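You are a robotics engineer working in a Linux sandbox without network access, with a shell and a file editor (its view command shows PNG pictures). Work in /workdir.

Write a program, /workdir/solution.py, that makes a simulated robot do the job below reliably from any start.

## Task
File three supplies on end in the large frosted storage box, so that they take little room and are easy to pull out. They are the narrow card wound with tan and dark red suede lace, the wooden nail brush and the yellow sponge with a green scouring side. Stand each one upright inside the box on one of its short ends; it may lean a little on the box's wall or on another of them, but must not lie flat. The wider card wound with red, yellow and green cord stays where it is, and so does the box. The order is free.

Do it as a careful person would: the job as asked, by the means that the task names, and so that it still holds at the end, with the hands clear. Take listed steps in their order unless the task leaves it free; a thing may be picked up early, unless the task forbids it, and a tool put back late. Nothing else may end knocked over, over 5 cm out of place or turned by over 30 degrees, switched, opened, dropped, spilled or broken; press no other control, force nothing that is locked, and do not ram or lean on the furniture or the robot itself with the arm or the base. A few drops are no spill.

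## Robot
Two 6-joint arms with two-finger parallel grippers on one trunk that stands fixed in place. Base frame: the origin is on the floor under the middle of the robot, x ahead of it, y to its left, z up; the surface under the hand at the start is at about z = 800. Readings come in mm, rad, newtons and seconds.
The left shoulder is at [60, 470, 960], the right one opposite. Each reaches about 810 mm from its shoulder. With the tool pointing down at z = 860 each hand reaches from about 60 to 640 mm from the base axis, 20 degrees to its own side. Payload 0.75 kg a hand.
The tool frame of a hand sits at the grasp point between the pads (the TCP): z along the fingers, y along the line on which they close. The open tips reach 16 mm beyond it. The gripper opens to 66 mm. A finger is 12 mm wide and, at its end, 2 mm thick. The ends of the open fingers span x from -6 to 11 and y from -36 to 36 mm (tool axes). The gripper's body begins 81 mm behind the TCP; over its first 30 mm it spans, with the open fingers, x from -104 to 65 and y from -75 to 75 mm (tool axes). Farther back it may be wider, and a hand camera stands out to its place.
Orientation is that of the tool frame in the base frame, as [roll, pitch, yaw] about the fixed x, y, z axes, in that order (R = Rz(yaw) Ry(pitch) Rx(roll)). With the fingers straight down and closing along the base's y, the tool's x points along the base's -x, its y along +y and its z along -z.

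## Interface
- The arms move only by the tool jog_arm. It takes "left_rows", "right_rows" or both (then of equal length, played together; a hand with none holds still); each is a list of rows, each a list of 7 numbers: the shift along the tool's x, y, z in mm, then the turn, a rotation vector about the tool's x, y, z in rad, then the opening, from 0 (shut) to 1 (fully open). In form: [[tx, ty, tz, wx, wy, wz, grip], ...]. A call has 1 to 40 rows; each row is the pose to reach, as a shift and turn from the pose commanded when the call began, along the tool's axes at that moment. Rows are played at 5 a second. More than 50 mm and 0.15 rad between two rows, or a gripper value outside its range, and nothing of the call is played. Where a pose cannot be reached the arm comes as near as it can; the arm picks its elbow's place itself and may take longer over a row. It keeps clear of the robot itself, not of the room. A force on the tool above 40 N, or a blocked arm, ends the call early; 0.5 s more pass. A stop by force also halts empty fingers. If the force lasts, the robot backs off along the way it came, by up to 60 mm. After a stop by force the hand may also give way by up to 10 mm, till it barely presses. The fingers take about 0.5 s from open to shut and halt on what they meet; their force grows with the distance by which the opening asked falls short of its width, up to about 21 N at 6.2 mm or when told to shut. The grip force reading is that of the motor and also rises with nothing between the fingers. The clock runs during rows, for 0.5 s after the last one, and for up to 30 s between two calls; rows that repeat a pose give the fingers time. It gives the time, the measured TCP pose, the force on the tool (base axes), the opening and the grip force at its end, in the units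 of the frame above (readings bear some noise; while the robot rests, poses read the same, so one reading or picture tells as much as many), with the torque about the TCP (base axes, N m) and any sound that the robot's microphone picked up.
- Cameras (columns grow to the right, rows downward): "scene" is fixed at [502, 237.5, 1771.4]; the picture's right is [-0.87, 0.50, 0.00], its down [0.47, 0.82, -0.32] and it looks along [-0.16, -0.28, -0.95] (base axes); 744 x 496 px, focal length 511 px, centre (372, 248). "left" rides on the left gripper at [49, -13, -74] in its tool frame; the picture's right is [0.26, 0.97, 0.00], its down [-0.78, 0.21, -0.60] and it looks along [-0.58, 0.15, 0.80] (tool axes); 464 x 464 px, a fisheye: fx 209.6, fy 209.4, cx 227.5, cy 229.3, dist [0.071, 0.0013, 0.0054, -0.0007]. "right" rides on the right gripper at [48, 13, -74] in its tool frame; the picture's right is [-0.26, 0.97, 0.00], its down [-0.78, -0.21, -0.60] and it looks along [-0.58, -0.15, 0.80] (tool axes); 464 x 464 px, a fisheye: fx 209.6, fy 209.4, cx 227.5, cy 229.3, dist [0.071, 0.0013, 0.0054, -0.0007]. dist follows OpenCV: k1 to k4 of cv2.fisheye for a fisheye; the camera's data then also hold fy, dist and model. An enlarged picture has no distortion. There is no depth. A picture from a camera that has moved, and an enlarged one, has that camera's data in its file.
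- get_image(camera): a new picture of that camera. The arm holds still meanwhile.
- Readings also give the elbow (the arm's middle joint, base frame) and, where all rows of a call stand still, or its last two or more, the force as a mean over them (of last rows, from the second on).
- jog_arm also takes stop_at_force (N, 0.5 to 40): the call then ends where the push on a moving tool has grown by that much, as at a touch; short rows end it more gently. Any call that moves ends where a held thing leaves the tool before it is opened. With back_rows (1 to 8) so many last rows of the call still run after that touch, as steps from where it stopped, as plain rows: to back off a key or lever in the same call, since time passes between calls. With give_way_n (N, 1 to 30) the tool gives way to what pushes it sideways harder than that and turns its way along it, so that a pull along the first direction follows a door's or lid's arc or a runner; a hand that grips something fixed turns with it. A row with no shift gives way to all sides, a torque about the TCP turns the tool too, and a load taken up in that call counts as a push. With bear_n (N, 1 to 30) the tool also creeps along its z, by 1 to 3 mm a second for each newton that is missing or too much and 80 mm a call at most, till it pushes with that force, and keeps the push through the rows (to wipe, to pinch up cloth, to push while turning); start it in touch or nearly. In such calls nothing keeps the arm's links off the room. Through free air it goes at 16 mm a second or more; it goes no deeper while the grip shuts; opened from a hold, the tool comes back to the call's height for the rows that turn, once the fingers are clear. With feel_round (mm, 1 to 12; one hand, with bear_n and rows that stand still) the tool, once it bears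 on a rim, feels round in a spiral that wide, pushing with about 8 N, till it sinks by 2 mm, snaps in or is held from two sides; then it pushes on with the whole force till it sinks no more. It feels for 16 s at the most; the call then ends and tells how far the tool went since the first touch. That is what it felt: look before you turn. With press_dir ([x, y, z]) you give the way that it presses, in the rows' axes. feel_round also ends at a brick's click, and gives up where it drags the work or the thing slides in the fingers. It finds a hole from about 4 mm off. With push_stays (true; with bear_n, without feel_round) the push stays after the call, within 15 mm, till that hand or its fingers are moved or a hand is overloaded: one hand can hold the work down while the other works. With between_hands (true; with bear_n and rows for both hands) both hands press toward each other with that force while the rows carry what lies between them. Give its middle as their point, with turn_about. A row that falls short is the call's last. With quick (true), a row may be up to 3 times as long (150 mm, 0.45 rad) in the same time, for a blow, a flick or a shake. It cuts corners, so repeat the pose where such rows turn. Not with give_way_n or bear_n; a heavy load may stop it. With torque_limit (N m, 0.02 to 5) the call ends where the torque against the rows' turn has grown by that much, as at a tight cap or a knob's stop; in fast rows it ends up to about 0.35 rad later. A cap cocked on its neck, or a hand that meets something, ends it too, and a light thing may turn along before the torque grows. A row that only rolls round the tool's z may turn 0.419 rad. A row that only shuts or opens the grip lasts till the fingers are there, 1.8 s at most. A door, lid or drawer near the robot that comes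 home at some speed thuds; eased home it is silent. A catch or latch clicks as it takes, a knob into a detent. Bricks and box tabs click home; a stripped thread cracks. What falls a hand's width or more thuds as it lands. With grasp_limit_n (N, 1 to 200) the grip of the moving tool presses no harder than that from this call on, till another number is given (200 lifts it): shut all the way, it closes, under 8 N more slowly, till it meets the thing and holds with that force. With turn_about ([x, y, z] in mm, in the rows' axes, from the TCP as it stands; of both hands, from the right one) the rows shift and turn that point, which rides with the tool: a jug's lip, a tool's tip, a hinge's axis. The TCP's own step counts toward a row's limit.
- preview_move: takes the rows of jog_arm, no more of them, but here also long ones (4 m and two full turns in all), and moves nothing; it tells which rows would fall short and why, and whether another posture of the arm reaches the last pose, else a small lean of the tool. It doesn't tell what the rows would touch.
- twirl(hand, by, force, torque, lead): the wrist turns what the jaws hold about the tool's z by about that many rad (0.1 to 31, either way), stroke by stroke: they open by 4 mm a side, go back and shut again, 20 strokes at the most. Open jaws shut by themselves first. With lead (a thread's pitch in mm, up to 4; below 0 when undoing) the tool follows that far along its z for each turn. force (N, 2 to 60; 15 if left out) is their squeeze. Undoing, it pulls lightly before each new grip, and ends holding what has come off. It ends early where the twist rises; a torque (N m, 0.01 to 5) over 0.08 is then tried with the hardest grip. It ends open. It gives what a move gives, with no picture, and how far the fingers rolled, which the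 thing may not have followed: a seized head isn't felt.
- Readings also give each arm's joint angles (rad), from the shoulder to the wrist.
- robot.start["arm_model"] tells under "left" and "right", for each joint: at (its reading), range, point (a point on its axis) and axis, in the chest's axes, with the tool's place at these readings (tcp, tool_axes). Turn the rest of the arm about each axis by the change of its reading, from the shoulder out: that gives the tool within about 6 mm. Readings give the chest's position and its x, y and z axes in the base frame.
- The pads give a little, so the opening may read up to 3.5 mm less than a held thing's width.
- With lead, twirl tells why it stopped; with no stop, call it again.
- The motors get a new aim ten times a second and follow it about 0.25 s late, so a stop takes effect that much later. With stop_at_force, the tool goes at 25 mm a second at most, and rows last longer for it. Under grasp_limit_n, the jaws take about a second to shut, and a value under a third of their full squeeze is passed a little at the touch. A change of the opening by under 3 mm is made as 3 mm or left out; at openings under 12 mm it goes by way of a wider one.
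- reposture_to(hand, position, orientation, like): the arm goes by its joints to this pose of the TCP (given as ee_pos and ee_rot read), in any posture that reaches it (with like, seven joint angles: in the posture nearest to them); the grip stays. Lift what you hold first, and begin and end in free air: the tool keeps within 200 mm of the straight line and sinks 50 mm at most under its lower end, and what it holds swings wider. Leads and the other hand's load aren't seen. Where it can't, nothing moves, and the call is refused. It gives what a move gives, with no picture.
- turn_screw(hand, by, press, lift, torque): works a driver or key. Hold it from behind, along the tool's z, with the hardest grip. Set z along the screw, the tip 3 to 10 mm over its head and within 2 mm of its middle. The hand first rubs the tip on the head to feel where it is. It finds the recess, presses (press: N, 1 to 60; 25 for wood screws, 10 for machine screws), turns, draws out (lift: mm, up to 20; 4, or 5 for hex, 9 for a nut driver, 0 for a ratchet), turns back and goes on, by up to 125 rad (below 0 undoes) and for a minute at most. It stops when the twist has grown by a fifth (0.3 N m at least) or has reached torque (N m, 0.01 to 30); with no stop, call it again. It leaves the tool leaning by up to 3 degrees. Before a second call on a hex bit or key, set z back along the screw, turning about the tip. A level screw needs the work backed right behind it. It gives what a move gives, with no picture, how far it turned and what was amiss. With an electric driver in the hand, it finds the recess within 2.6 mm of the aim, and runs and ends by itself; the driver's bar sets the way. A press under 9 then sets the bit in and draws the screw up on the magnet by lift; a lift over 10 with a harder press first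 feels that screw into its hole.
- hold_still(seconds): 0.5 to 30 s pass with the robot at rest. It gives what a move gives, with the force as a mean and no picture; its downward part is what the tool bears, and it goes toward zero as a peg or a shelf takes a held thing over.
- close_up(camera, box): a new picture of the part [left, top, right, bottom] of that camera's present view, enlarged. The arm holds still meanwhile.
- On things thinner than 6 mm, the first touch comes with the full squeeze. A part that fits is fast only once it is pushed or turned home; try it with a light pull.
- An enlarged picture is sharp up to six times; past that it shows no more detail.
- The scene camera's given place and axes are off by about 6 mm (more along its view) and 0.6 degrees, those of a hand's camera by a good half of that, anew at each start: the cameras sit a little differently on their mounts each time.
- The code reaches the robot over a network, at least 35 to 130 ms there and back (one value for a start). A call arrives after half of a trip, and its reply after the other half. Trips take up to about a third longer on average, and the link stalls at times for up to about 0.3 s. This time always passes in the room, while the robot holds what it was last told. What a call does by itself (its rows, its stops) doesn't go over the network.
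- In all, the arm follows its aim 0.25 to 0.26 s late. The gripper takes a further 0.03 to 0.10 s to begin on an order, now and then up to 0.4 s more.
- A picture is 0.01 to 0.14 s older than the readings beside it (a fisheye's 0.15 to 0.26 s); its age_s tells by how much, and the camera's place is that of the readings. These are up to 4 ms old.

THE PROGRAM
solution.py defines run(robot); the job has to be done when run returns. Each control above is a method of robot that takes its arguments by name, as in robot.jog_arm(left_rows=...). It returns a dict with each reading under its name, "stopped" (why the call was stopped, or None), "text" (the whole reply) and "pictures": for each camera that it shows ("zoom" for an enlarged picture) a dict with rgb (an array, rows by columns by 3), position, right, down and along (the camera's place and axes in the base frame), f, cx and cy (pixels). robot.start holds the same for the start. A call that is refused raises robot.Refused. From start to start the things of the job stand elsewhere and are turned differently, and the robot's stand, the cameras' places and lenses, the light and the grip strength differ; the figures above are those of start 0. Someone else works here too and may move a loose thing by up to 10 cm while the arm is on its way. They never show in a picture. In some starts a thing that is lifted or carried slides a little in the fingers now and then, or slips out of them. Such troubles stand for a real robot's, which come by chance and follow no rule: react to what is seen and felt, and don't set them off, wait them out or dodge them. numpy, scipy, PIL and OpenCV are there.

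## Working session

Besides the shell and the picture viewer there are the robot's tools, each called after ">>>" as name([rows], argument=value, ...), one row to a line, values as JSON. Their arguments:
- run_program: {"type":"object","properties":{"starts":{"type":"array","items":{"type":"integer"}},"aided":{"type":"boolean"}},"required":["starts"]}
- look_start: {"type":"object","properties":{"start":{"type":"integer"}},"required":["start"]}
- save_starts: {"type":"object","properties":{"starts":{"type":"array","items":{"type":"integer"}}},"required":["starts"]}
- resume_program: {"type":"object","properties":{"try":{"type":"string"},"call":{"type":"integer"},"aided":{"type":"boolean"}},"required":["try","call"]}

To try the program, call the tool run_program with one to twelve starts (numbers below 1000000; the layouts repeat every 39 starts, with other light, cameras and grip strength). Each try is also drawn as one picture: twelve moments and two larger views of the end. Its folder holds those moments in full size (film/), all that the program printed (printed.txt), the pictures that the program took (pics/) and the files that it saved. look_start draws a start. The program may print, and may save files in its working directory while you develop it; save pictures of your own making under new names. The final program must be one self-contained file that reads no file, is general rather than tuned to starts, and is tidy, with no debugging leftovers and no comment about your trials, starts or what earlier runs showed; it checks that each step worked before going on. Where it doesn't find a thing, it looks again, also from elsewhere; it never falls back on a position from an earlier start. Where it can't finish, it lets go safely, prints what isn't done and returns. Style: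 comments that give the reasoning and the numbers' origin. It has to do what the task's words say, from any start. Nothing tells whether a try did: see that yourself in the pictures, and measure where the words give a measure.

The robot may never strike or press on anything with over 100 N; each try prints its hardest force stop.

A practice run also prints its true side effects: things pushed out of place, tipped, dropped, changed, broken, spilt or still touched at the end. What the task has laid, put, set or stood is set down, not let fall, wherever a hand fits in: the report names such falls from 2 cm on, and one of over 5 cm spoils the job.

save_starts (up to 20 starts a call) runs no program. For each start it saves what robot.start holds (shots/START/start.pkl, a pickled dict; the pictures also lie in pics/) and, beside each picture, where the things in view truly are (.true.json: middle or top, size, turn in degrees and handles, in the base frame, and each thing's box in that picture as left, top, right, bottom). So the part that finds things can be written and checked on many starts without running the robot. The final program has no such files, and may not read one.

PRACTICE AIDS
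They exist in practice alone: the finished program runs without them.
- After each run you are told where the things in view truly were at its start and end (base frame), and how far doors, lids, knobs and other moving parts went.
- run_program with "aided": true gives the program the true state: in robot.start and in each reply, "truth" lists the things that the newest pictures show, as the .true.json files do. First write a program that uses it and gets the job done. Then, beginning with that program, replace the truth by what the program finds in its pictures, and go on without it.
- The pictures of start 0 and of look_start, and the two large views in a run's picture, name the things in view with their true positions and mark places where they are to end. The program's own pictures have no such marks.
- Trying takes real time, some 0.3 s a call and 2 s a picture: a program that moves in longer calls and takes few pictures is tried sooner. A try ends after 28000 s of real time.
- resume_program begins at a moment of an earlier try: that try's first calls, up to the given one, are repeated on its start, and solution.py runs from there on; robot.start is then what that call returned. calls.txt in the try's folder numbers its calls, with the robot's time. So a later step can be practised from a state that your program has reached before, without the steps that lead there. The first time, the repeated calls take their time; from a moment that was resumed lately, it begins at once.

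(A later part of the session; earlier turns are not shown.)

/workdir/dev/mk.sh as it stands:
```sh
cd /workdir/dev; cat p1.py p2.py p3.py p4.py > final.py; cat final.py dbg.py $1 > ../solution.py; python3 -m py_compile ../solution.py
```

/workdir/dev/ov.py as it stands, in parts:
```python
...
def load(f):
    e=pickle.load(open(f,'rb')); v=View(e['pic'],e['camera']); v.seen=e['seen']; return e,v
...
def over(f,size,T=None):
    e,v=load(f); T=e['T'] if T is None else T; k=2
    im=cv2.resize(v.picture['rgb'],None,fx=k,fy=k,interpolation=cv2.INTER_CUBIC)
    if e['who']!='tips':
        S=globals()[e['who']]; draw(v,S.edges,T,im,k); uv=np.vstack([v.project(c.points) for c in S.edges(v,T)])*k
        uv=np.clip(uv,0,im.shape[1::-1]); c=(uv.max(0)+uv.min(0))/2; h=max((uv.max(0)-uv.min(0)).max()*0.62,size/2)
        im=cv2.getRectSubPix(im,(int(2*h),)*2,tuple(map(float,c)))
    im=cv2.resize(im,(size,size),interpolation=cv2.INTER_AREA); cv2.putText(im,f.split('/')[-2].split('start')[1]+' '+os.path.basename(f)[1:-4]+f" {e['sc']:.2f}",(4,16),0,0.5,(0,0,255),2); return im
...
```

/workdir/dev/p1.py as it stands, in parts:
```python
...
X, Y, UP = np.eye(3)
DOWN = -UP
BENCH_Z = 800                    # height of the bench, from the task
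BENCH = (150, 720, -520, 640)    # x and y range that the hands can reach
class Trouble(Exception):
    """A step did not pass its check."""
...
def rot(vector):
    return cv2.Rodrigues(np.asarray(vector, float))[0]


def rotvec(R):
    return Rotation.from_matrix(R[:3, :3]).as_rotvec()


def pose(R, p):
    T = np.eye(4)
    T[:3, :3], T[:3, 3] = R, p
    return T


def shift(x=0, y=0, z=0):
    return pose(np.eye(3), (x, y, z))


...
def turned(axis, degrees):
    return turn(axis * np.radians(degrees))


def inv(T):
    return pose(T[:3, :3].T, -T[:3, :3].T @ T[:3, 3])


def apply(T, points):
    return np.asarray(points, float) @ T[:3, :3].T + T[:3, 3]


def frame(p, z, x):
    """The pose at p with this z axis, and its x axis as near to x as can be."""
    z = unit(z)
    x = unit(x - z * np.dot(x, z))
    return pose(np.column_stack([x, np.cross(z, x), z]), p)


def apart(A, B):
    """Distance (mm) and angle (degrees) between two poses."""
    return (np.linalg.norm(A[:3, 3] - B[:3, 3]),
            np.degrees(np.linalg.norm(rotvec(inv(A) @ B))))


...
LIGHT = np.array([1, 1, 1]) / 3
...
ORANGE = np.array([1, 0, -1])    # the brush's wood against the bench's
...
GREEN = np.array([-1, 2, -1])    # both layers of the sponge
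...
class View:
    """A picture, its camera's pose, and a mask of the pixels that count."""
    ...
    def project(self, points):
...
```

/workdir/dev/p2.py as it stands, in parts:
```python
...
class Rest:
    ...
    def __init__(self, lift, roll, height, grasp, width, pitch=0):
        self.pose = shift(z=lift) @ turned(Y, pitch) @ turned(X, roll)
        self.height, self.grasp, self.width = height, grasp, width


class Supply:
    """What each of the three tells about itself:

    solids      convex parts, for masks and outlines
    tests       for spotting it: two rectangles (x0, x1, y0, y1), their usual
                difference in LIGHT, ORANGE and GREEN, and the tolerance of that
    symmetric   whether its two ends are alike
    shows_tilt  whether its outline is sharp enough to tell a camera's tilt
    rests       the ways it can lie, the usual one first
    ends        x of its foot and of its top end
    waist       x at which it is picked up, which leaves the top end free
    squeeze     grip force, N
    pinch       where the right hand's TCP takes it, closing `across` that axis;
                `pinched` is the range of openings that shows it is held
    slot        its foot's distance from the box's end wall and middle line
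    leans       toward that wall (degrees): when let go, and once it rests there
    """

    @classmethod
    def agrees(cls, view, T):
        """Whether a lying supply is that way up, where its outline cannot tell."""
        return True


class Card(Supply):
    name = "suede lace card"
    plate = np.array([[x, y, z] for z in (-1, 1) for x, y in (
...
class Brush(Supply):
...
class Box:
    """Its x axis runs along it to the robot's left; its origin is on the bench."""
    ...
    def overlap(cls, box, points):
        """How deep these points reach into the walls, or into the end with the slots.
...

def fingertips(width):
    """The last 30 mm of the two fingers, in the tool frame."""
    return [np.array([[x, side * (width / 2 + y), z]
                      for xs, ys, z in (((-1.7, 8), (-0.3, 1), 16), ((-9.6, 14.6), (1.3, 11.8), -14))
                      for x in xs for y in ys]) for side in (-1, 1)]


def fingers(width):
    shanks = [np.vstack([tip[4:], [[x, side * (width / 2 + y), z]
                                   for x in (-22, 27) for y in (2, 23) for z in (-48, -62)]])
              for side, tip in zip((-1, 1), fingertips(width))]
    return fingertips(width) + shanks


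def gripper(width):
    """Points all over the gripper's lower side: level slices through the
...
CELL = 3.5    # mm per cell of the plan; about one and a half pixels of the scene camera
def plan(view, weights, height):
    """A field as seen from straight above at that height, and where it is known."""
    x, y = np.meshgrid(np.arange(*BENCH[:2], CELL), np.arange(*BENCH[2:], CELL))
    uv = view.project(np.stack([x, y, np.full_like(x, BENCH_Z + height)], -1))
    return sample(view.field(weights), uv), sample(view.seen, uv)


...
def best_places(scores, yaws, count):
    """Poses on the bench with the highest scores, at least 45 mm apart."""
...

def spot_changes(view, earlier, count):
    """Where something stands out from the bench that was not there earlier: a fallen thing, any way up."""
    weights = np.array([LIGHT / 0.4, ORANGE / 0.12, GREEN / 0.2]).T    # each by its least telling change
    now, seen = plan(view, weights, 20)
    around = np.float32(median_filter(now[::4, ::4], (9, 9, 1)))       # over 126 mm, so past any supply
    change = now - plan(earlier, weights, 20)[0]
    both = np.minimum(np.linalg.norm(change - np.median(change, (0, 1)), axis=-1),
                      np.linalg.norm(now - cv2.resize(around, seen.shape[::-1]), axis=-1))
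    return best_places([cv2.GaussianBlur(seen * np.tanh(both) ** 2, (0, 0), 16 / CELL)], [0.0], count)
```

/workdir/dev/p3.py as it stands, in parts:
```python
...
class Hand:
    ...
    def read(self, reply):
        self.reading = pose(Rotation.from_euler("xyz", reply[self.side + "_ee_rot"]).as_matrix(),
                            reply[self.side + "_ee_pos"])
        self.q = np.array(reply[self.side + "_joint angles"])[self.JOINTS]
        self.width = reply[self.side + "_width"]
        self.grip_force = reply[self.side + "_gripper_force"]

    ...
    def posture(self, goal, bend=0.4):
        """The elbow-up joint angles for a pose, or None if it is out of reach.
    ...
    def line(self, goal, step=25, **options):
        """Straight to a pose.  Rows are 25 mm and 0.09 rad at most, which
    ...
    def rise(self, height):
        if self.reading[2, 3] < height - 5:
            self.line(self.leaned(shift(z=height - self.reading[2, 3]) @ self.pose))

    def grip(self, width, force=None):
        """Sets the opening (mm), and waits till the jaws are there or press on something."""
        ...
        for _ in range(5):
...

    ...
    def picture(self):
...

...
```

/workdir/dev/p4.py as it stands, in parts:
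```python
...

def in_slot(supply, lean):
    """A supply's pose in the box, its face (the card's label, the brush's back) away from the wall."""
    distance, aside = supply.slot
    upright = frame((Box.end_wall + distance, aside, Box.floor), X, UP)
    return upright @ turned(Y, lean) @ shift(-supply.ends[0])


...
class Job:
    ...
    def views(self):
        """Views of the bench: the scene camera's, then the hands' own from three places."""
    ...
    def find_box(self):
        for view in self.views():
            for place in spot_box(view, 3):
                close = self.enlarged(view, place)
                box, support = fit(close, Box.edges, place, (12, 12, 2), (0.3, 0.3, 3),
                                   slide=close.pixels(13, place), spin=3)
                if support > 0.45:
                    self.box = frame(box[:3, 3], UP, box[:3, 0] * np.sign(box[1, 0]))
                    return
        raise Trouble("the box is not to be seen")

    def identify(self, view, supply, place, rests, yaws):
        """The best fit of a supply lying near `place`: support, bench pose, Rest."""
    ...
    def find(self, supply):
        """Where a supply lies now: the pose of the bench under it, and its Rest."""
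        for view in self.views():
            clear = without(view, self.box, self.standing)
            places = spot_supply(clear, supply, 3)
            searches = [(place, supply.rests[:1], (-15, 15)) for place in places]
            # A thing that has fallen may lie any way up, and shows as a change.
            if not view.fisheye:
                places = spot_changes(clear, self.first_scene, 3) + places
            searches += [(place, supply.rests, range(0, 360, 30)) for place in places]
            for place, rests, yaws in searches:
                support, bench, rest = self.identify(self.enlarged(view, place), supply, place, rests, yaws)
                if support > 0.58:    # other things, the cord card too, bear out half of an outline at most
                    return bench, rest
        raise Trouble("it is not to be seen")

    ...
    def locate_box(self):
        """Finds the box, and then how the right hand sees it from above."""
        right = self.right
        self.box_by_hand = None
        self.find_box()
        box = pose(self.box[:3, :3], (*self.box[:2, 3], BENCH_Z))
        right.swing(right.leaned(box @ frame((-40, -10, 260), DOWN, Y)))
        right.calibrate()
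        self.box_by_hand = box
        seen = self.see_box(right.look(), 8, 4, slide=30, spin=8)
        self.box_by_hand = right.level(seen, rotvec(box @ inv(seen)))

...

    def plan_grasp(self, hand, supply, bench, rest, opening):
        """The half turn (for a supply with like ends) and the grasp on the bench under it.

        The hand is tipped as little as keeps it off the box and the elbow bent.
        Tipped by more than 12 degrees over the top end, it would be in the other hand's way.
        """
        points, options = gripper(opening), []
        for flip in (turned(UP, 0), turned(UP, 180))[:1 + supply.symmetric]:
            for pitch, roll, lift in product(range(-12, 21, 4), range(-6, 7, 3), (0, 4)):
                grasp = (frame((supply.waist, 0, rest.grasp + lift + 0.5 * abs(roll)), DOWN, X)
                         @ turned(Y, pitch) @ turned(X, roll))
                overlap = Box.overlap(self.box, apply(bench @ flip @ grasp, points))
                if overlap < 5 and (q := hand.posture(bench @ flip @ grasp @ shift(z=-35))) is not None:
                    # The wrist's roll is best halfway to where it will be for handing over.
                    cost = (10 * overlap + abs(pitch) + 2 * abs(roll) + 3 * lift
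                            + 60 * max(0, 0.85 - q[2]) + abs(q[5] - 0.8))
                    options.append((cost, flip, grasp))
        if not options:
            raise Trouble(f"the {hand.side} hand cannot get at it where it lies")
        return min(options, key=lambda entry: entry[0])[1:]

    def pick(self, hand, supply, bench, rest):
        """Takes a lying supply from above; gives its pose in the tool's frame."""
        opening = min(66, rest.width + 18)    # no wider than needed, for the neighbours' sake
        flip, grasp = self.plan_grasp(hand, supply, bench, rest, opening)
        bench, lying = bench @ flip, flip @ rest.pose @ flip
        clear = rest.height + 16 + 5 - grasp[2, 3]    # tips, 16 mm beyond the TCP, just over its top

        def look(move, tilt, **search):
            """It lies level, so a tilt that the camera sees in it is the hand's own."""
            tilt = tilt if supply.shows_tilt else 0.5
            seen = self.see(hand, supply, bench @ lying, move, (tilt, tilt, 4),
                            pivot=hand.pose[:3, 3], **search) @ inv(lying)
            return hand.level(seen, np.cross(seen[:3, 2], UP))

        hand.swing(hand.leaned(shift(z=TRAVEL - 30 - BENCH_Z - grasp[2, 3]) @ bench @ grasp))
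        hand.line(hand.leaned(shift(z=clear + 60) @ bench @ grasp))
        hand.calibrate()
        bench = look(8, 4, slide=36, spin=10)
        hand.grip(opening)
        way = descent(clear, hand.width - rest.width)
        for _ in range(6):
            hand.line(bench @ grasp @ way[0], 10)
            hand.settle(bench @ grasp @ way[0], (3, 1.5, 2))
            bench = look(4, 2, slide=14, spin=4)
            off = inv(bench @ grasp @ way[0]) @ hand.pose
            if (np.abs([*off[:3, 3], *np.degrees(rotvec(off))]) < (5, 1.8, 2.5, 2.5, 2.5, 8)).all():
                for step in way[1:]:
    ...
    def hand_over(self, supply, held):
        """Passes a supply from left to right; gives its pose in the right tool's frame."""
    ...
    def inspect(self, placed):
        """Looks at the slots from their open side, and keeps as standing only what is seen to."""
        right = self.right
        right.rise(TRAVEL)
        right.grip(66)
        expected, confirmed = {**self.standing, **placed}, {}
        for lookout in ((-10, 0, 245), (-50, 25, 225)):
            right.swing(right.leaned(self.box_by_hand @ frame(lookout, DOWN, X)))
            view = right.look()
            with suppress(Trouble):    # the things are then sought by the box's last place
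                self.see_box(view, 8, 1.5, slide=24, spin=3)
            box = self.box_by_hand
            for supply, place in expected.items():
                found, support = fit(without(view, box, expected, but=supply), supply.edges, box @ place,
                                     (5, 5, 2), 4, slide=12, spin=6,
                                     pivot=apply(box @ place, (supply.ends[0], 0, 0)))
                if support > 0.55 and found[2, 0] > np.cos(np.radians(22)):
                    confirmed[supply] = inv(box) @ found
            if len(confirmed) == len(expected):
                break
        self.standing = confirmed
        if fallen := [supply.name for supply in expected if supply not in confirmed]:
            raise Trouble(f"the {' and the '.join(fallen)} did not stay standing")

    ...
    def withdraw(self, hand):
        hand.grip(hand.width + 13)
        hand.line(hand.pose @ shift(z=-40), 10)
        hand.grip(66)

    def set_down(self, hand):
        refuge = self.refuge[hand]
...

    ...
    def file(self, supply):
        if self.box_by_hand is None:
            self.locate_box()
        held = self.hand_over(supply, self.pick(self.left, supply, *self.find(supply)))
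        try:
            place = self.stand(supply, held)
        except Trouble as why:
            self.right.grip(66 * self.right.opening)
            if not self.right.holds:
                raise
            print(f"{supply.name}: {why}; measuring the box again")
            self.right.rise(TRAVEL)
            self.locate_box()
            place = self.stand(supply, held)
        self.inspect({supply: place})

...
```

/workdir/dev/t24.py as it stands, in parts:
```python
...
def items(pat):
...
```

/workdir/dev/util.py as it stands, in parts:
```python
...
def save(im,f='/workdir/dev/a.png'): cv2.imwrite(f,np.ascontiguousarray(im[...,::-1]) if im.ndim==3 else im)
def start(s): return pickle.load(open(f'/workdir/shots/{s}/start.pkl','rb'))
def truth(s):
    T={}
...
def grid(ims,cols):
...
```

```bash
cd /workdir/dev; cat > t30.py <<'E'
from ov import *
np.set_printoptions(suppress=True,precision=2,linewidth=200)
class R:
    def __init__(s,n): s.start=start(n)
ims=[]
for n in (24,13,37,27):
    tr=truth(n); j=Job(R(n)); b=tr['frosted storage box']; yaw=np.radians(b['yaw']); yaw=yaw if np.sin(yaw)>0 else yaw+np.pi
    j.box=pose(rot(UP*yaw),(*b['centre'][:2],800)); t=tr['suede lace card']; bench=pose(rot(UP*np.radians(t['yaw']+94)),(*t['centre'][:2],800))
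    rel=inv(j.box)@bench
    print(n,t['centre'],b['centre'],'in box frame',rel[:2,3],np.degrees(rotvec(rel))[2].round())
    P=gripper(66)
    if n==24:
      for lift in (0,4):
        for roll in (-9,-6,0,6,9):
            print(lift,roll,[ (round(Box.overlap(j.box,apply(T,P)),1), None if (q:=j.left.posture(T@shift(z=-35))) is None else round(q[2],1)) for pitch in (-12,0,12,20) for T in [bench@frame((-18,0,20+lift+.5*abs(roll)),DOWN,X)@turned(Y,pitch)@turned(X,roll)]])
E
python3 t30.py | sed 's/np.float64//g'
```

```text
24 [480.0, -25.0, 812.0] [385.0, -267.0, 852.0] in box frame [ 234.78 -111.65] 58.0
0 -9 [((10.2), None), ((11.0), None), ((10.2), None), ((10.7), None)]
0 -6 [((10.7), None), ((10.6), None), ((10.6), None), ((10.8), None)]
0 0 [((8.3), None), ((9.0), None), ((6.8), None), ((6.2), None)]
0 6 [(0, None), ((0.0), None), (0, None), ((0.2), None)]
0 9 [(0, None), (0, None), (0, None), (0, None)]
4 -9 [((10.2), None), ((11.0), None), ((10.2), None), ((10.7), None)]
4 -6 [((9.6), None), ((10.3), None), ((9.5), None), ((10.1), None)]
4 0 [((6.2), None), ((5.2), None), ((4.4), None), ((6.0), None)]
4 6 [(0, None), ((0.0), None), (0, None), (0, None)]
4 9 [(0, None), (0, None), (0, None), (0, None)]
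13 [392.0, 126.0, 812.0] [408.0, -116.0, 852.0] in box frame [241.68  20.22] 107.0
37 [453.0, 103.0, 812.0] [399.0, -153.0, 852.0] in box frame [260.67 -22.4 ] 67.0
27 [391.0, 89.0, 812.0] [387.0, -170.0, 852.0] in box frame [257.56  27.59] -30.0
```

```bash
cd /workdir/dev; cat >> t30.py <<'E'
n=24; tr=truth(n); j=Job(R(n)); t=tr['suede lace card']; print(t, tr['frosted storage box'])
bench=pose(rot(UP*np.radians(t['yaw']+94)),(*t['centre'][:2],800)); b=tr['frosted storage box']; yaw=np.radians(b['yaw']); yaw=yaw if np.sin(yaw)>0 else yaw+np.pi
j.box=pose(rot(UP*yaw),(*b['centre'][:2],800))
print(j.left.points[1], j.right.points[1], bench[:2,0], j.left.limits)
for h in (j.left,j.right):
  print(h.side,'pitch',(-45,-30,-20,-12,0,12,20,30,45))
  for roll in (-18,-12,-6,0,6,12,18):
    print(roll,[ (round(Box.overlap(j.box,apply(T,P))), None if (q:=h.posture(T,0.1)) is None else round(float(q[2]),2)) for pitch in (-45,-30,-20,-12,0,12,20,30,45) for T in [bench@frame((-18,0,20+.5*abs(roll)),DOWN,X)@turned(Y,pitch)@turned(X,roll)]])
save(cv2.resize(start(24)['pictures']['scene']['rgb'],None,fx=1.4,fy=1.4))
E
python3 t30.py | sed 's/np.float64//g' | tail -24
```

```text
27 [391.0, 89.0, 812.0] [387.0, -170.0, 852.0] in box frame [257.56  27.59] -30.0
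{'name': 'suede lace card', 'centre': [480.0, -25.0, 812.0], 'size': [65.0, 111.0, 24.0], 'yaw': 58.0, 'tilt': 0, 'foot_top_z': [800.0, 824.0], 'box': [347, 350, 391, 427]} {'name': 'frosted storage box', 'centre': [385.0, -267.0, 852.0], 'size': [328.0, 173.0, 105.0], 'yaw': 94.0, 'tilt': 0, 'foot_top_z': [800.0, 905.0], 'box': [53, 278, 318, 494]}
[ 60.09 469.99 959.9 ] [  59.91 -470.01  959.9 ] [-0.88  0.47] [[-3.05  3.05]
 [-1.82  1.22]
 [ 0.03  3.11]
 [-3.05  3.05]
 [-1.83  2.2 ]
 [-3.05  3.05]]
left pitch (-45, -30, -20, -12, 0, 12, 20, 30, 45)
-18 [(11, 0.86), (11, None), (11, None), (11, None), (11, None), (11, None), (11, None), (11, None), (9, None)]
-12 [(10, 0.99), (11, 0.57), (11, None), (11, None), (11, None), (11, None), (10, None), (11, None), (5, None)]
-6 [(5, 1.09), (10, 0.73), (11, None), (11, None), (11, None), (11, None), (11, None), (7, None), (0, None)]
0 [(0, 1.16), (3, 0.84), (7, None), (8, None), (9, None), (7, None), (6, None), (1, None), (0, None)]
6 [(0, 1.22), (0, 0.92), (0, 0.54), (0, None), (0, None), (0, None), (0, None), (0, None), (0, None)]
12 [(0, 1.26), (0, 0.97), (0, 0.64), (0, None), (0, None), (0, None), (0, None), (0, None), (0, None)]
18 [(0, 1.28), (0, 1.01), (0, 0.71), (0, None), (0, None), (0, None), (0, None), (0, None), (0, None)]
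right pitch (-45, -30, -20, -12, 0, 12, 20, 30, 45)
-18 [(11, 1.2), (11, 1.16), (11, 1.12), (11, 1.07), (11, 0.97), (11, 0.84), (11, 0.73), (11, 0.55), (9, None)]
-12 [(10, 1.06), (11, 1.01), (11, 0.96), (11, 0.9), (11, 0.77), (11, 0.59), (10, None), (11, None), (5, None)]
-6 [(5, 0.88), (10, 0.83), (11, 0.76), (11, 0.67), (11, 0.47), (11, None), (11, None), (7, None), (0, None)]
0 [(0, 0.63), (3, 0.55), (7, 0.41), (8, None), (9, None), (7, None), (6, None), (1, None), (0, None)]
6 [(0, None), (0, None), (0, None), (0, None), (0, None), (0, None), (0, None), (0, None), (0, None)]
12 [(0, None), (0, None), (0, None), (0, None), (0, None), (0, None), (0, None), (0, None), (0, None)]
18 [(0, None), (0, None), (0, None), (0, None), (0, None), (0, None), (0, None), (0, None), (0, None)]
```

View /workdir/dev/a.png

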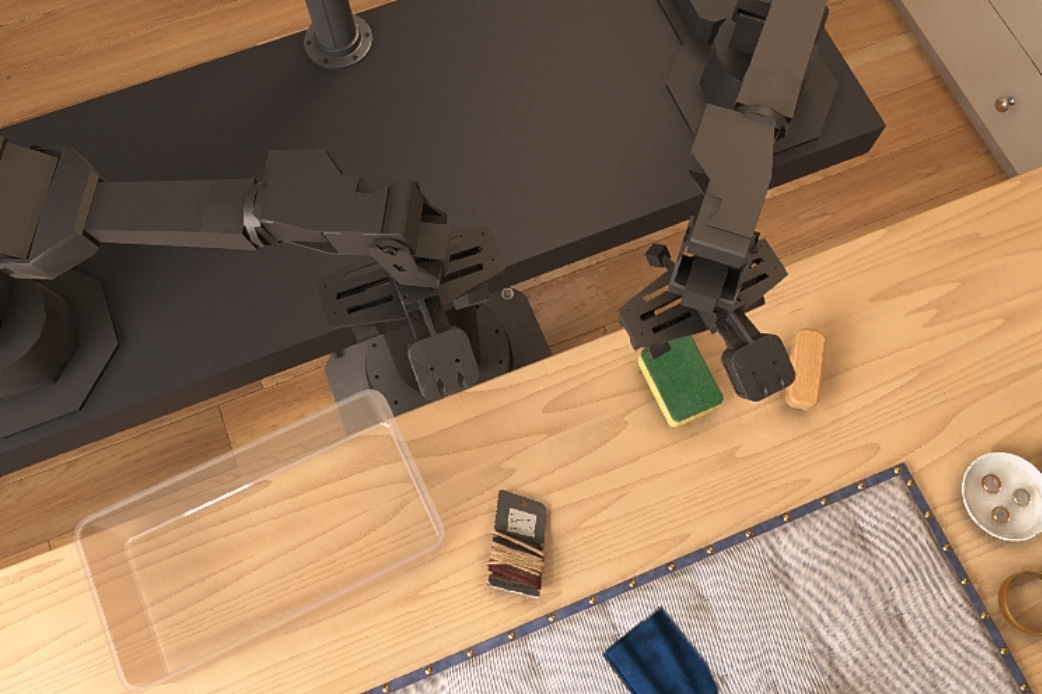

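```bash
cd /workdir/dev; cat > ed.py <<'E'
def sub(f,a,b):
    s=open(f).read(); assert s.count(a)==1,(f,a,s.count(a)); open(f,'w').write(s.replace(a,b))
def between(f,a,b,new):
    s=open(f).read(); i=s.index(a); j=s.index(b,i) if b else len(s); open(f,'w').write(s[:i]+new+s[j:])
E
python3 - <<'E'
from ed import *
between('p2.py','    @classmethod\n    def overlap','def fingertips','''    @classmethod
    def depth(cls, points):
        """How deep points (in its frame) lie in its walls, which with the lip are 12 mm thick."""
        inside = ((169, 92) - np.abs(points[:, :2])).min(1)
        return np.min([inside, 12 - inside, cls.height - points[:, 2]], 0)


''')
sub('p2.py','''    @classmethod
    def agrees(cls, view, T):
        """Whether''','''    @classmethod
    def depth(cls, points):
        """How deep points (in its frame) lie in the block that encloses it."""
        return (np.abs(np.vstack(cls.solids)).max(0) - np.abs(points)).min(1)

    @classmethod
    def agrees(cls, view, T):
        """Whether''')
sub('p2.py','''        self.height, self.grasp, self.width = height, grasp, width
''','''        self.height, self.grasp, self.width = height, grasp, width
        self.opening = min(66, width + 18)    # no wider than needed, for the neighbours' sake
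''')
between('p2.py','def spot_changes',None,'''def unlike_bench(view, earlier=None):
    """A plan of how much each cell differs from bare bench; 1 is about as much as the brush does.
    With an earlier view, only as far as it also differs from that."""
    weights = np.array([LIGHT / 0.4, ORANGE / 0.12, GREEN / 0.2]).T
    now, seen = plan(view, weights, 15)
    # The bench's hue is that of most of the strip with the things; its brightness varies, and is taken locally.
    bare = np.tile(np.median(now[:, int(150 / CELL):int(300 / CELL)], (0, 1)), (*seen.shape, 1))
    bare[..., 0] = cv2.resize(median_filter(now[::4, ::4, 0], 9), seen.shape[::-1])
    unlike = np.linalg.norm(now - bare, axis=-1)
    if earlier:
        change = now - plan(earlier, weights, 15)[0]
        return seen * np.minimum(unlike, np.linalg.norm(change - np.median(change, (0, 1)), axis=-1))
    return np.where(seen, unlike, 9)


def spot_fallen(view, earlier, count):
    """Where something lies that did not lie so earlier: a fallen thing, any way up."""
    return best_places([cv2.GaussianBlur(np.tanh(unlike_bench(view, earlier)) ** 2, (0, 0), 16 / CELL)], [0.0], count)


def spot_bare(view):
    """Places 21 mm apart that have nothing within 65 mm: room for a supply and the fingers."""
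    bare = np.uint8(cv2.GaussianBlur(unlike_bench(view), (0, 0), 7 / CELL) < 0.8)
    rows, columns = np.nonzero(cv2.distanceTransform(np.pad(bare, 1), cv2.DIST_L2, 5)[1::6, 1::6] > 65 / CELL)
    return [shift(BENCH[0] + 6 * CELL * column, BENCH[2] + 6 * CELL * row, BENCH_Z) for row, column in zip(rows, columns)]


''')
sub('p4.py','spot_changes(','spot_fallen(')
sub('p4.py','''self.box = frame(box[:3, 3], UP, box[:3, 0] * np.sign(box[1, 0]))''','''self.box = on_bench(box @ turned(UP, 180 * (box[1, 0] < 0)))''')
sub('p4.py','''                    return bench, rest
''','''                    return on_bench(bench), rest
''')
sub('p4.py','''        box = pose(self.box[:3, :3], (*self.box[:2, 3], BENCH_Z))
''','''        box = self.box
''')
sub('p4.py','def in_slot(','''def on_bench(T):
    return frame((*T[:2, 3], BENCH_Z), UP, T[:3, 0])


def in_slot(''')
between('p4.py','    def plan_grasp','        clear = rest.height','''    def overlap(self, points):
        """How far points come within 5 mm (the cameras' and arms' error) of the box or what stands in it."""
        points = apply(inv(self.box), points)
        return max(0, 5 + Box.depth(points).max(),
                   *(5 + supply.depth(apply(inv(place), points)).max() for supply, place in self.standing.items()))

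    def grasps(self, hand, supply, bench, rest, pitches, rolls):
        """Ways to take a lying supply with the hand tipped by these angles: their cost, the
        half turn of the supply's frame (if its ends are alike), and the grasp in that frame."""
        points, ways = gripper(rest.opening), []
        for flip, pitch, roll, lift in product((turned(UP, 0), turned(UP, 180))[:1 + supply.symmetric],
                                               pitches, rolls, (0, 5)):
            height = rest.grasp + lift + 0.06 * abs(pitch) + 0.5 * abs(roll)    # for the lowest fingertip
            grasp = frame((supply.waist, 0, height), DOWN, X) @ turned(Y, pitch) @ turned(X, roll)
            tool = bench @ flip @ grasp
            overlap = self.overlap(apply(tool, points))
            if overlap < 5 and (q := hand.posture(tool, 0.6)) is not None:
                # Best is a bent elbow, and the wrist rolled halfway to where it will hand over.
                cost = (10 * overlap + abs(pitch) + 2 * abs(roll) + 3 * lift
                        + 60 * max(0, 0.9 - q[2]) + abs(q[5] - 0.8))
                ways.append((cost, hand, flip, grasp))
        return sorted(ways, key=lambda way: way[0])

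    def fetch(self, supply, bench, rest):
        """Moves a supply that lies too far off or too near a wall for a grasp fit to hand
        over.  Either hand takes it, leaning more, and lays it where the left one has it easy."""
        ways = [way for hand in (self.left, self.right)
                for way in self.grasps(hand, supply, bench, rest, range(-32, 25, 4), range(-9, 10, 3))[:1]]
        # The bench's front edge is nowhere nearer to the box's middle than half the box's width.
        spots = sorted((spot for spot in spot_bare(next(self.views())) if spot[0, 3] > self.box[0, 3] - 50),
                       key=lambda spot: apart(spot, bench)[0])
        outline, points = apply(rest.pose, np.vstack(supply.solids)), gripper(rest.opening)
        for (_, hand, flip, grasp), spot, yaw in product(ways, spots, (0, 60, -60, 120, -120, 180)):
            place = spot @ pose(bench[:3, :3], 0) @ turned(UP, yaw)
            tool = place @ flip @ grasp
            if (apart(place, self.left.pose @ shift())[0] and not self.overlap(np.vstack([apply(place, outline), apply(tool, points)]))
                    and hand.posture(tool, 0.7) is not None
                    and any(way[0] < 5 for way in self.grasps(self.left, supply, place, rest, [0], [0]))):
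                self.pick(supply, bench, rest, hand, flip, grasp)
                self.refuge[hand] = tool
                self.set_down(hand)
                self.withdraw(hand)
                self.box_by_hand = None    # the hand has been levelled anew
                return
        raise Trouble("neither hand can get at it where it lies")

    def pick(self, supply, bench, rest, hand, flip, grasp):
        """Takes a lying supply from above; gives its pose in the tool's frame."""
        bench, lying = bench @ flip, flip @ rest.pose @ flip
''')
sub('p4.py',"apart(place, self.left.pose @ shift())[0] and ","")
sub('p4.py','''        clear = rest.height + 16 + 5 - grasp[2, 3]    # tips, 16 mm beyond the TCP, just over its top
''','''        clear = (rest.height + 5 - grasp[2, 3]) / -grasp[2, 2] + 16    # tips just over its top
''')
sub('p4.py','hand.grip(opening)','hand.grip(rest.opening)')
sub('p4.py','''        hand.line(hand.pose @ shift(z=-40), 10)
        hand.grip(66)
''','''        hand.line(hand.pose @ shift(z=-40), 10)
        hand.rise(975)
        hand.grip(66)
''')
sub('p4.py','''        held = self.hand_over(supply, self.pick(self.left, supply, *self.find(supply)))
''','''        bench, rest = self.find(supply)
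        # Tipped any more over the top end, the left hand would be in the right one's way.
        ways = self.grasps(self.left, supply, bench, rest, range(-12, 21, 4), range(-6, 7, 3))
        if not ways:
            return self.fetch(supply, bench, rest)
        held = self.hand_over(supply, self.pick(supply, bench, rest, *ways[0][1:]))
''')
E
sh mk.sh
cat > t31.py <<'E'
from ov import *
ims=[]
for f in sorted(glob.glob('/workdir/runs/02[02]*/scene.pkl'))[1:9]:
    v=View(pickle.load(open(f,'rb'))); im=v.picture['rgb'].copy()
    for s in spot_bare(v): cv2.circle(im,tuple(map(int,v.project(s[:3,3]))),2,(255,0,255),-1)
    ims.append(cv2.resize(im,(420,280),interpolation=cv2.INTER_AREA))
save(grid(ims,4))
first=View(pickle.load(open('/workdir/runs/022_start15/scene.pkl','rb')))
V=pickle.load(open('/workdir/runs/023_start15/views.pkl','rb'))
for k in (1,-1): print([p[:2,3] for p in spot_fallen(View(V[k][0]),first,5)])
class R: start=start(15)
j=Job(R); j.box=np.eye(4)
for k,p in ((0,(346,482)),(2,(346,482)),(1,(346,482)),(-2,(334,460))):
    v=View(V[k][0],V[k][1]); v.seen=V[k][2]
    r=j.identify(v,Brush,shift(p[0]+8,p[1]-8,800),Brush.rests,range(0,360,30)); print(round(r[0],2),r[1][:3,3].round(),Brush.rests.index(r[2]), [round(j.identify(v,Brush,shift(*p,800),[rest],range(0,360,30))[0],2) for rest in Brush.rests])
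bad=0;n=0
for f in glob.glob('/workdir/runs/0[12]*/v*_identify_Brush.pkl')+glob.glob('/workdir/runs/0[12]*/v*_pick_Brush.pkl'):
    e,v=load(f)
    if e['sc']>0.65: n+=1; bad+=not Brush.agrees(v,e['T'])
print(n,bad)
E
python3 t31.py
```

```text
[array([ 419.5, -166.5]), array([ 433.5, -208.5]), array([ 416. , -124.5]), array([ 437. , -250.5]), array([ 454.5, -142. ])]
[array([ 419.5, -166.5]), array([ 433.5, -208.5]), array([ 416. , -124.5]), array([ 437. , -250.5]), array([ 454.5, -142. ])]
0.93 [348. 490. 798.] 1 [0.15, 0.93, 0.0]
0.69 [347. 483. 802.] 1 [0.25, 0.69, 0.12]
0.91 [349. 487. 804.] 1 [0.25, 0.91, 0.26]
0.95 [336. 467. 798.] 1 [0.17, 0.95, 0.0]
123 1
```

View /workdir/dev/a.png

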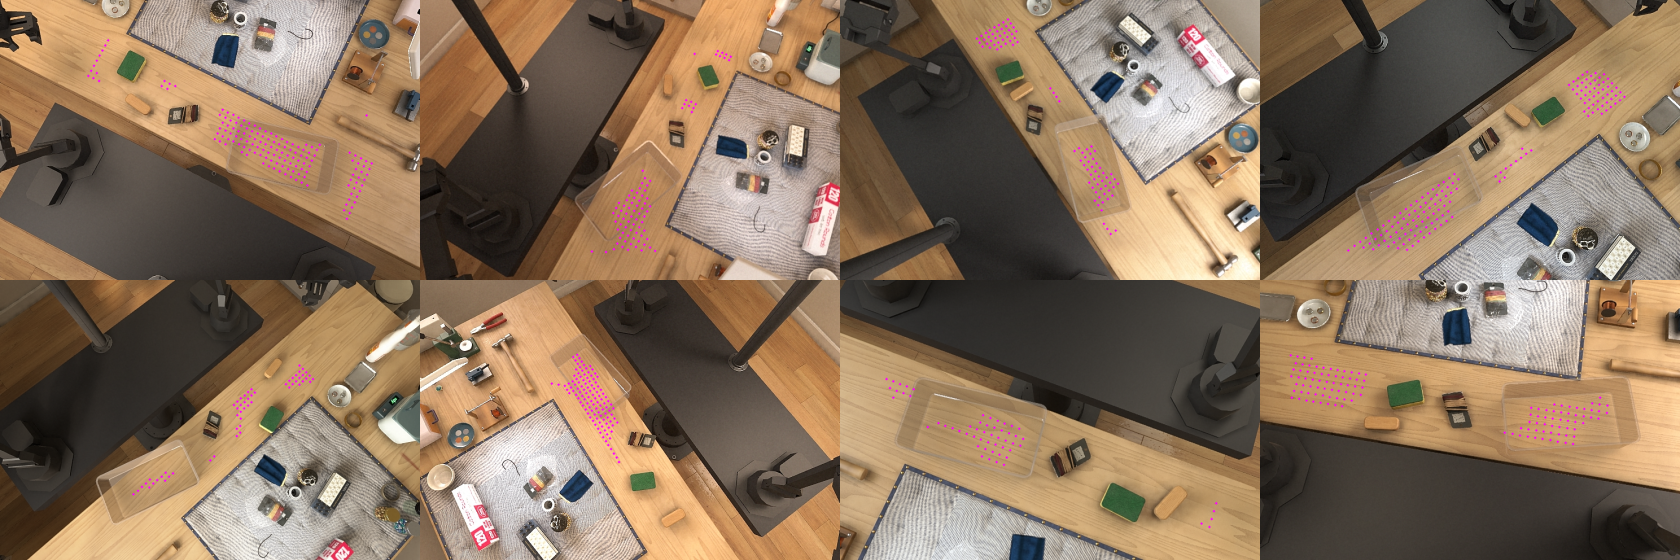

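```bash
cd /workdir/dev; wc -l p1.py p2.py p3.py p4.py dbg.py; cat p1.py
```

```text
  328 p1.py
  266 p2.py
  250 p3.py
  445 p4.py
   91 dbg.py
 1380 total
"""Files three supplies on end in the frosted storage box.

The supplies lie flat, mostly where only the left arm reaches, and the box
stands where only the right arm reaches well.  So the left hand takes each one
from above and holds it out, the right hand takes it by its top end (which is
the quarter turn that is needed) and lowers it to the box's floor.  The sponge
stands free; the card and the brush are too narrow for that and lean on the
box's end wall.

The hands truly lie some millimetres and degrees off their readings.  Every
grasp and every placing is therefore aimed by fitting the known outline of the
thing to a picture from the hand's own camera.

Lengths are in mm.  A pose is a 4 x 4 matrix, in the base frame unless said.
"""
import copy
from contextlib import suppress
from itertools import product

import cv2
import numpy as np
from scipy.ndimage import median_filter
from scipy.spatial.transform import Rotation

X, Y, UP = np.eye(3)
DOWN = -UP
BENCH_Z = 800                    # height of the bench, from the task
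BENCH = (150, 720, -520, 640)    # x and y range that the hands can reach


class Trouble(Exception):
    """A step did not pass its check."""


# ---------------------------------------------------------------- geometry

def unit(v):
    return np.asarray(v, float) / np.linalg.norm(v)


def rot(vector):
    return cv2.Rodrigues(np.asarray(vector, float))[0]


def rotvec(R):
    return Rotation.from_matrix(R[:3, :3]).as_rotvec()


def pose(R, p):
    T = np.eye(4)
    T[:3, :3], T[:3, 3] = R, p
    return T


def shift(x=0, y=0, z=0):
    return pose(np.eye(3), (x, y, z))


def turn(vector, about=(0, 0, 0)):
    R = rot(vector)
    return pose(R, about - R @ about)


def turned(axis, degrees):
    return turn(axis * np.radians(degrees))


def inv(T):
    return pose(T[:3, :3].T, -T[:3, :3].T @ T[:3, 3])


def apply(T, points):
    return np.asarray(points, float) @ T[:3, :3].T + T[:3, 3]


def frame(p, z, x):
    """The pose at p with this z axis, and its x axis as near to x as can be."""
    z = unit(z)
    x = unit(x - z * np.dot(x, z))
    return pose(np.column_stack([x, np.cross(z, x), z]), p)


def apart(A, B):
    """Distance (mm) and angle (degrees) between two poses."""
    return (np.linalg.norm(A[:3, 3] - B[:3, 3]),
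            np.degrees(np.linalg.norm(rotvec(inv(A) @ B))))


def rounded(length, width, radius, z):
    """Corner points of a level rectangle with round corners."""
    signs = ((1, 1), (-1, 1), (-1, -1), (1, -1))
    return np.array([[sx * (length / 2 - radius) + radius * np.cos(a),
                      sy * (width / 2 - radius) + radius * np.sin(a), z]
                     for k, (sx, sy) in enumerate(signs)
                     for a in np.linspace(k, k + 1, 5) * np.pi / 2])


def along(loop, step):
    """Evenly spaced points on a closed line, and its direction at each."""
    loop = np.vstack([loop, loop[:1]])
    way = np.r_[0, np.cumsum(np.linalg.norm(np.diff(loop, axis=0), axis=1))]
    count = max(3, int(way[-1] / step))
    t = (np.arange(count) + 0.5) * way[-1] / count

    def at(t):
        return np.column_stack([np.interp(t, way, column) for column in loop.T])

    return at(t), at(t + 0.2) - at(t - 0.2)


# ---------------------------------------------------------------- pictures

# Weights on log(R, G, B).  In logs a difference between two spots does not
# depend on exposure or colour cast, and the last three hardly on shade.
LIGHT = np.array([1, 1, 1]) / 3
DARK = -LIGHT
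ORANGE = np.array([1, 0, -1])    # the brush's wood against the bench's
PALE = -ORANGE                   # the box's milky plastic
GREEN = np.array([-1, 2, -1])    # both layers of the sponge


def sample(image, uv):
    uv = np.asarray(uv, np.float32)
    how = cv2.INTER_NEAREST if image.dtype == np.uint8 else cv2.INTER_LINEAR
    values = cv2.remap(image, uv.reshape(-1, uv.shape[-2], 2), None, how)
    return values.reshape(uv.shape[:-1] + image.shape[2:])


class View:
    """A picture, its camera's pose, and a mask of the pixels that count."""

    def __init__(self, picture, camera=None):
        self.picture = picture
        if camera is None:
            camera = frame(picture["position"], picture["along"], np.array(picture["right"]))
        self.camera, self.eye = camera, camera[:3, 3]
        # The blur takes the grain out; the 6 keeps noise in the blacks small.
        self.log = np.log(cv2.GaussianBlur(picture["rgb"].astype(np.float32), (0, 0), 0.7) + 6)
        self.seen = np.ones(self.log.shape[:2], np.uint8)
        self.fisheye = picture.get("model") == "fisheye"
        if self.fisheye:    # its picture is black beyond a circle of 240 px
            v, u = np.indices(self.seen.shape)
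            self.seen[np.hypot(u - picture["cx"], v - picture["cy"]) > 240] = 0

    def field(self, weights):
        return self.log @ np.float32(weights)

    def project(self, points):
        pic = self.picture
        x, y, z = np.moveaxis(apply(inv(self.camera), points), -1, 0)
        if self.fisheye:
            r = np.hypot(x, y) + 1e-9
            angle = np.arctan2(r, z)
            scale = angle * np.polyval([*pic["dist"][::-1], 1], angle ** 2) / r
        else:
            scale = 1 / np.maximum(z, 1e-3)
        return np.stack([pic["cx"] + pic["f"] * scale * x,
                         pic["cy"] + pic.get("fy", pic["f"]) * scale * y], -1)

    def flat(self, points, toward):
        """Points as a plain camera aimed at `toward` would see them."""
        aimed = frame(self.eye, toward - self.eye, self.camera[:3, 0] + 0.01 * self.camera[:3, 1])
        d = apply(inv(aimed), points)
        return np.float32(1000 * d[:, :2] / np.maximum(d[:, 2:], 1))

    def contour(self, corners):
        """Those corners of a convex solid that lie on its outline, in order."""
        hull = cv2.convexHull(self.flat(corners, corners.mean(0)), returnPoints=False)
        return corners[hull[:, 0]]

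    def silhouette(self, solids, T, step=2.5):
        """For each convex solid, its share of their common outline."""
        solids = [apply(T, corners) for corners in solids]
        shares = []
        for corners in solids:
            points, ways = along(self.contour(corners), step)
            for other in solids:
                if other is not corners:
                    hull = cv2.convexHull(self.flat(other, other.mean(0)))[:, 0]
                    edge = np.roll(hull, -1, 0) - hull
                    to = self.flat(points, other.mean(0))[:, None] - hull
                    outside = (edge[:, 0] * to[..., 1] <= edge[:, 1] * to[..., 0]).any(1)
                    points, ways = points[outside], ways[outside]
            shares.append((points, ways))
        return shares

    def loop(self, corners, T, step=2.5):
        """Points of a flat closed line, going round the same way as outlines."""
        corners = apply(T, corners)
        points, ways = along(corners, step)
        middle = corners.mean(0)
        normal = np.cross(corners - middle, np.roll(corners, -1, 0) - middle).sum(0)
        return points, ways * np.sign(normal @ (middle - self.eye))

    def masked(self, mask):
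        view = copy.copy(self)
        view.seen = self.seen * np.uint8(mask == 0)
        return view

    def without(self, solids, T, margin=3):
        """The same view, with the pixels that these solids cover left out."""
        mask = np.zeros_like(self.seen)
        for corners in solids:
            outline = self.project(along(self.contour(apply(T, corners)), 1)[0])
            cv2.fillPoly(mask, [np.int32(np.clip(outline, -1e4, 1e4).round())], 1)
        return self.masked(cv2.dilate(mask, np.ones((2 * margin + 1,) * 2, np.uint8)))

    def pixels(self, length, place):
        """How many pixels a length spans at that place."""
        return length * self.picture["f"] / np.linalg.norm(place[:3, 3] - self.eye)


class Edge:
    """A stretch of outline.  The field is higher inside it by `contrast` or
    more; with `ridge` (mm), it is higher on a line of that width instead."""

    def __init__(self, view, line, field, contrast, weight=1.0, ridge=0):
        self.view, (self.points, self.ways) = view, line
        self.field, self.contrast, self.weight, self.ridge = field, contrast, weight, ridge

    def search(self, reach):
        """How well the view shows this edge up to `reach` px to either side."""
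        view = self.view
        uv = view.project(self.points)
        seen = sample(view.seen, uv) > 0 if len(uv) else np.zeros(0, bool)
        if not seen.any():
            return None
        points, uv = self.points[seen], uv[seen]
        tangent = view.project(points + self.ways[seen]) - uv
        tangent /= np.linalg.norm(tangent, axis=1, keepdims=True) + 1e-9
        normal = tangent[:, ::-1] * [1, -1]
        line = uv[:, None] + np.arange(-reach, reach + 1)[:, None] * normal[:, None]
        field = view.field(self.field)
        pixels_per_mm = view.picture["f"] / np.linalg.norm(points - view.eye, axis=1)

        def beside(offset):
            at = line + np.reshape(offset, (-1, 1, 1)) * normal[:, None]
            return sum(sample(field, at + k * tangent[:, None]) for k in (-1.5, 0, 1.5)) / 3

        if self.ridge:
            d = np.maximum(2, 1 + 0.8 * self.ridge * pixels_per_mm)
            crest = (2 * beside(0) + beside(d / 3) + beside(-d / 3)) / 4
            a, b = crest - beside(d), crest - beside(-d)
            answer = np.minimum((a + b) / 2, 2 * np.minimum(a, b))
        else:
            # The step must still be there 3 mm off: the bench's grain is finer.
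            d = np.maximum(3, 3 * pixels_per_mm)
            near = (beside(-1) + beside(-2) - beside(1) - beside(2)) / 2
            answer = near * np.clip(2 * (beside(-d) - beside(d)) / self.contrast, 0, 1)
        answer = np.maximum(answer, 0) * sample(view.seen, line) / self.contrast
        return points, uv, normal, answer, np.full(len(uv), self.weight)


def fit(view, edges, guess, move, tilt, slide=0, spin=0, pivot=None):
    """The pose near `guess` at which edges(view, pose) lie on the picture's.

    `move` (mm) and `tilt` (degrees, about `pivot`) tell how far off the guess
    is likely to be, as one number or one for each base axis.  With `slide` (px)
    and `spin` (degrees) the outline is first searched for as a whole.  Also
    gives the share of the visible outline that the picture bears out.
    """
    scale = np.r_[np.ones(3) * move, np.radians(np.ones(3) * tilt)]
    pivot = guess[:3, 3] if pivot is None else pivot

    def placed(x):
        return shift(*(x * scale)[:3]) @ turn((x * scale)[3:], pivot) @ guess

    x = np.zeros(6)
    for spread in [None] * bool(slide) + [4, 2.7, 2, 1.4, 1]:    # px, coarse to fine
        reach = int(2.5 * spread + 2) if spread else int(1.5 * slide + 2 * spin)
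        found = [hit for edge in edges(view, placed(x)) if (hit := edge.search(reach))]
        if sum(len(hit[0]) for hit in found) < 12:
            return guess, 0.0
        points, uv, normal, answer, weight = map(np.concatenate, zip(*found))
        points = apply(inv(placed(x)), points)

        def offsets(x):
            return ((view.project(apply(placed(x), points)) - uv) * normal).sum(1)

        if spread:
            before, middle, after = answer[:, :-2], answer[:, 1:-1], answer[:, 2:]
            peak = (middle > before) & (middle >= after) & (middle > 0.15)
            bend = np.minimum(before + after - 2 * middle, -1e-6)
            where = np.arange(1 - reach, reach) + 0.5 * (before - after) / bend * peak
            strength = np.tanh(middle) * peak
        else:
            wanted = best_slide(uv, normal, answer, weight, slide, spin)
            trust = 4 * weight / len(weight)
        for _ in range(4):
            now = offsets(x)
            if spread:
                pull = strength ** 2 * np.exp(-0.5 * ((where - now[:, None]) / spread) ** 2)
                total = pull.sum(1)
                wanted = (pull * where).sum(1) / (total + 1e-9)
                # Neighbours err alike, so an outline counts as 60 points at most.
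                trust = weight * total / (total + 0.15) / spread ** 2 * min(1, 60 / len(weight))
            J = np.column_stack([(offsets(x + 0.01 * d) - now) / 0.01 for d in np.eye(6)])
            x = x + np.linalg.solve(J.T @ (trust[:, None] * J) + np.eye(6),
                                    J.T @ (trust * (wanted - now)) - x)
    support = (strength * (np.abs(where - offsets(x)[:, None]) < 1.6)).max(1)
    return placed(x), float(support @ weight / weight.sum())


def best_slide(uv, normal, answer, weight, slide, spin):
    """Tries shifts, turns and sizes of a whole outline; gives the best one's offsets."""
    reach = answer.shape[1] // 2
    soft = cv2.GaussianBlur(cv2.dilate(np.float32(np.tanh(answer)), np.ones((1, 5))), (9, 1), 2)
    arm = uv - uv.mean(0)
    radius = np.linalg.norm(arm, axis=1).max()

    def steps(most):    # in steps of 2.5 px at the outline's far end
        count = int(most * radius / 2.5)
        return np.arange(-count, count + 1) * most / max(count, 1)

    shifts = np.arange(-slide, slide + 1, 2.0)
    effect = np.column_stack([normal, normal[:, 1] * arm[:, 0] - normal[:, 0] * arm[:, 1],
                              (normal * arm).sum(1)])
    best = (-1, None)
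    for angle in steps(np.radians(spin)):
        tries = np.stack(np.meshgrid(shifts, shifts, angle, steps(0.04)), -1).reshape(-1, 4)
        offsets = tries @ effect.T
        score = soft[np.arange(len(uv)), np.clip(np.int32(offsets + reach + 0.5), 0, 2 * reach)] @ weight
        score *= 1 - 0.1 * (tries[:, :2] ** 2).sum(1) / slide ** 2    # near beats far in a tie
        if score.max() > best[0]:
            best = (score.max(), offsets[score.argmax()])
    return best[1]
```

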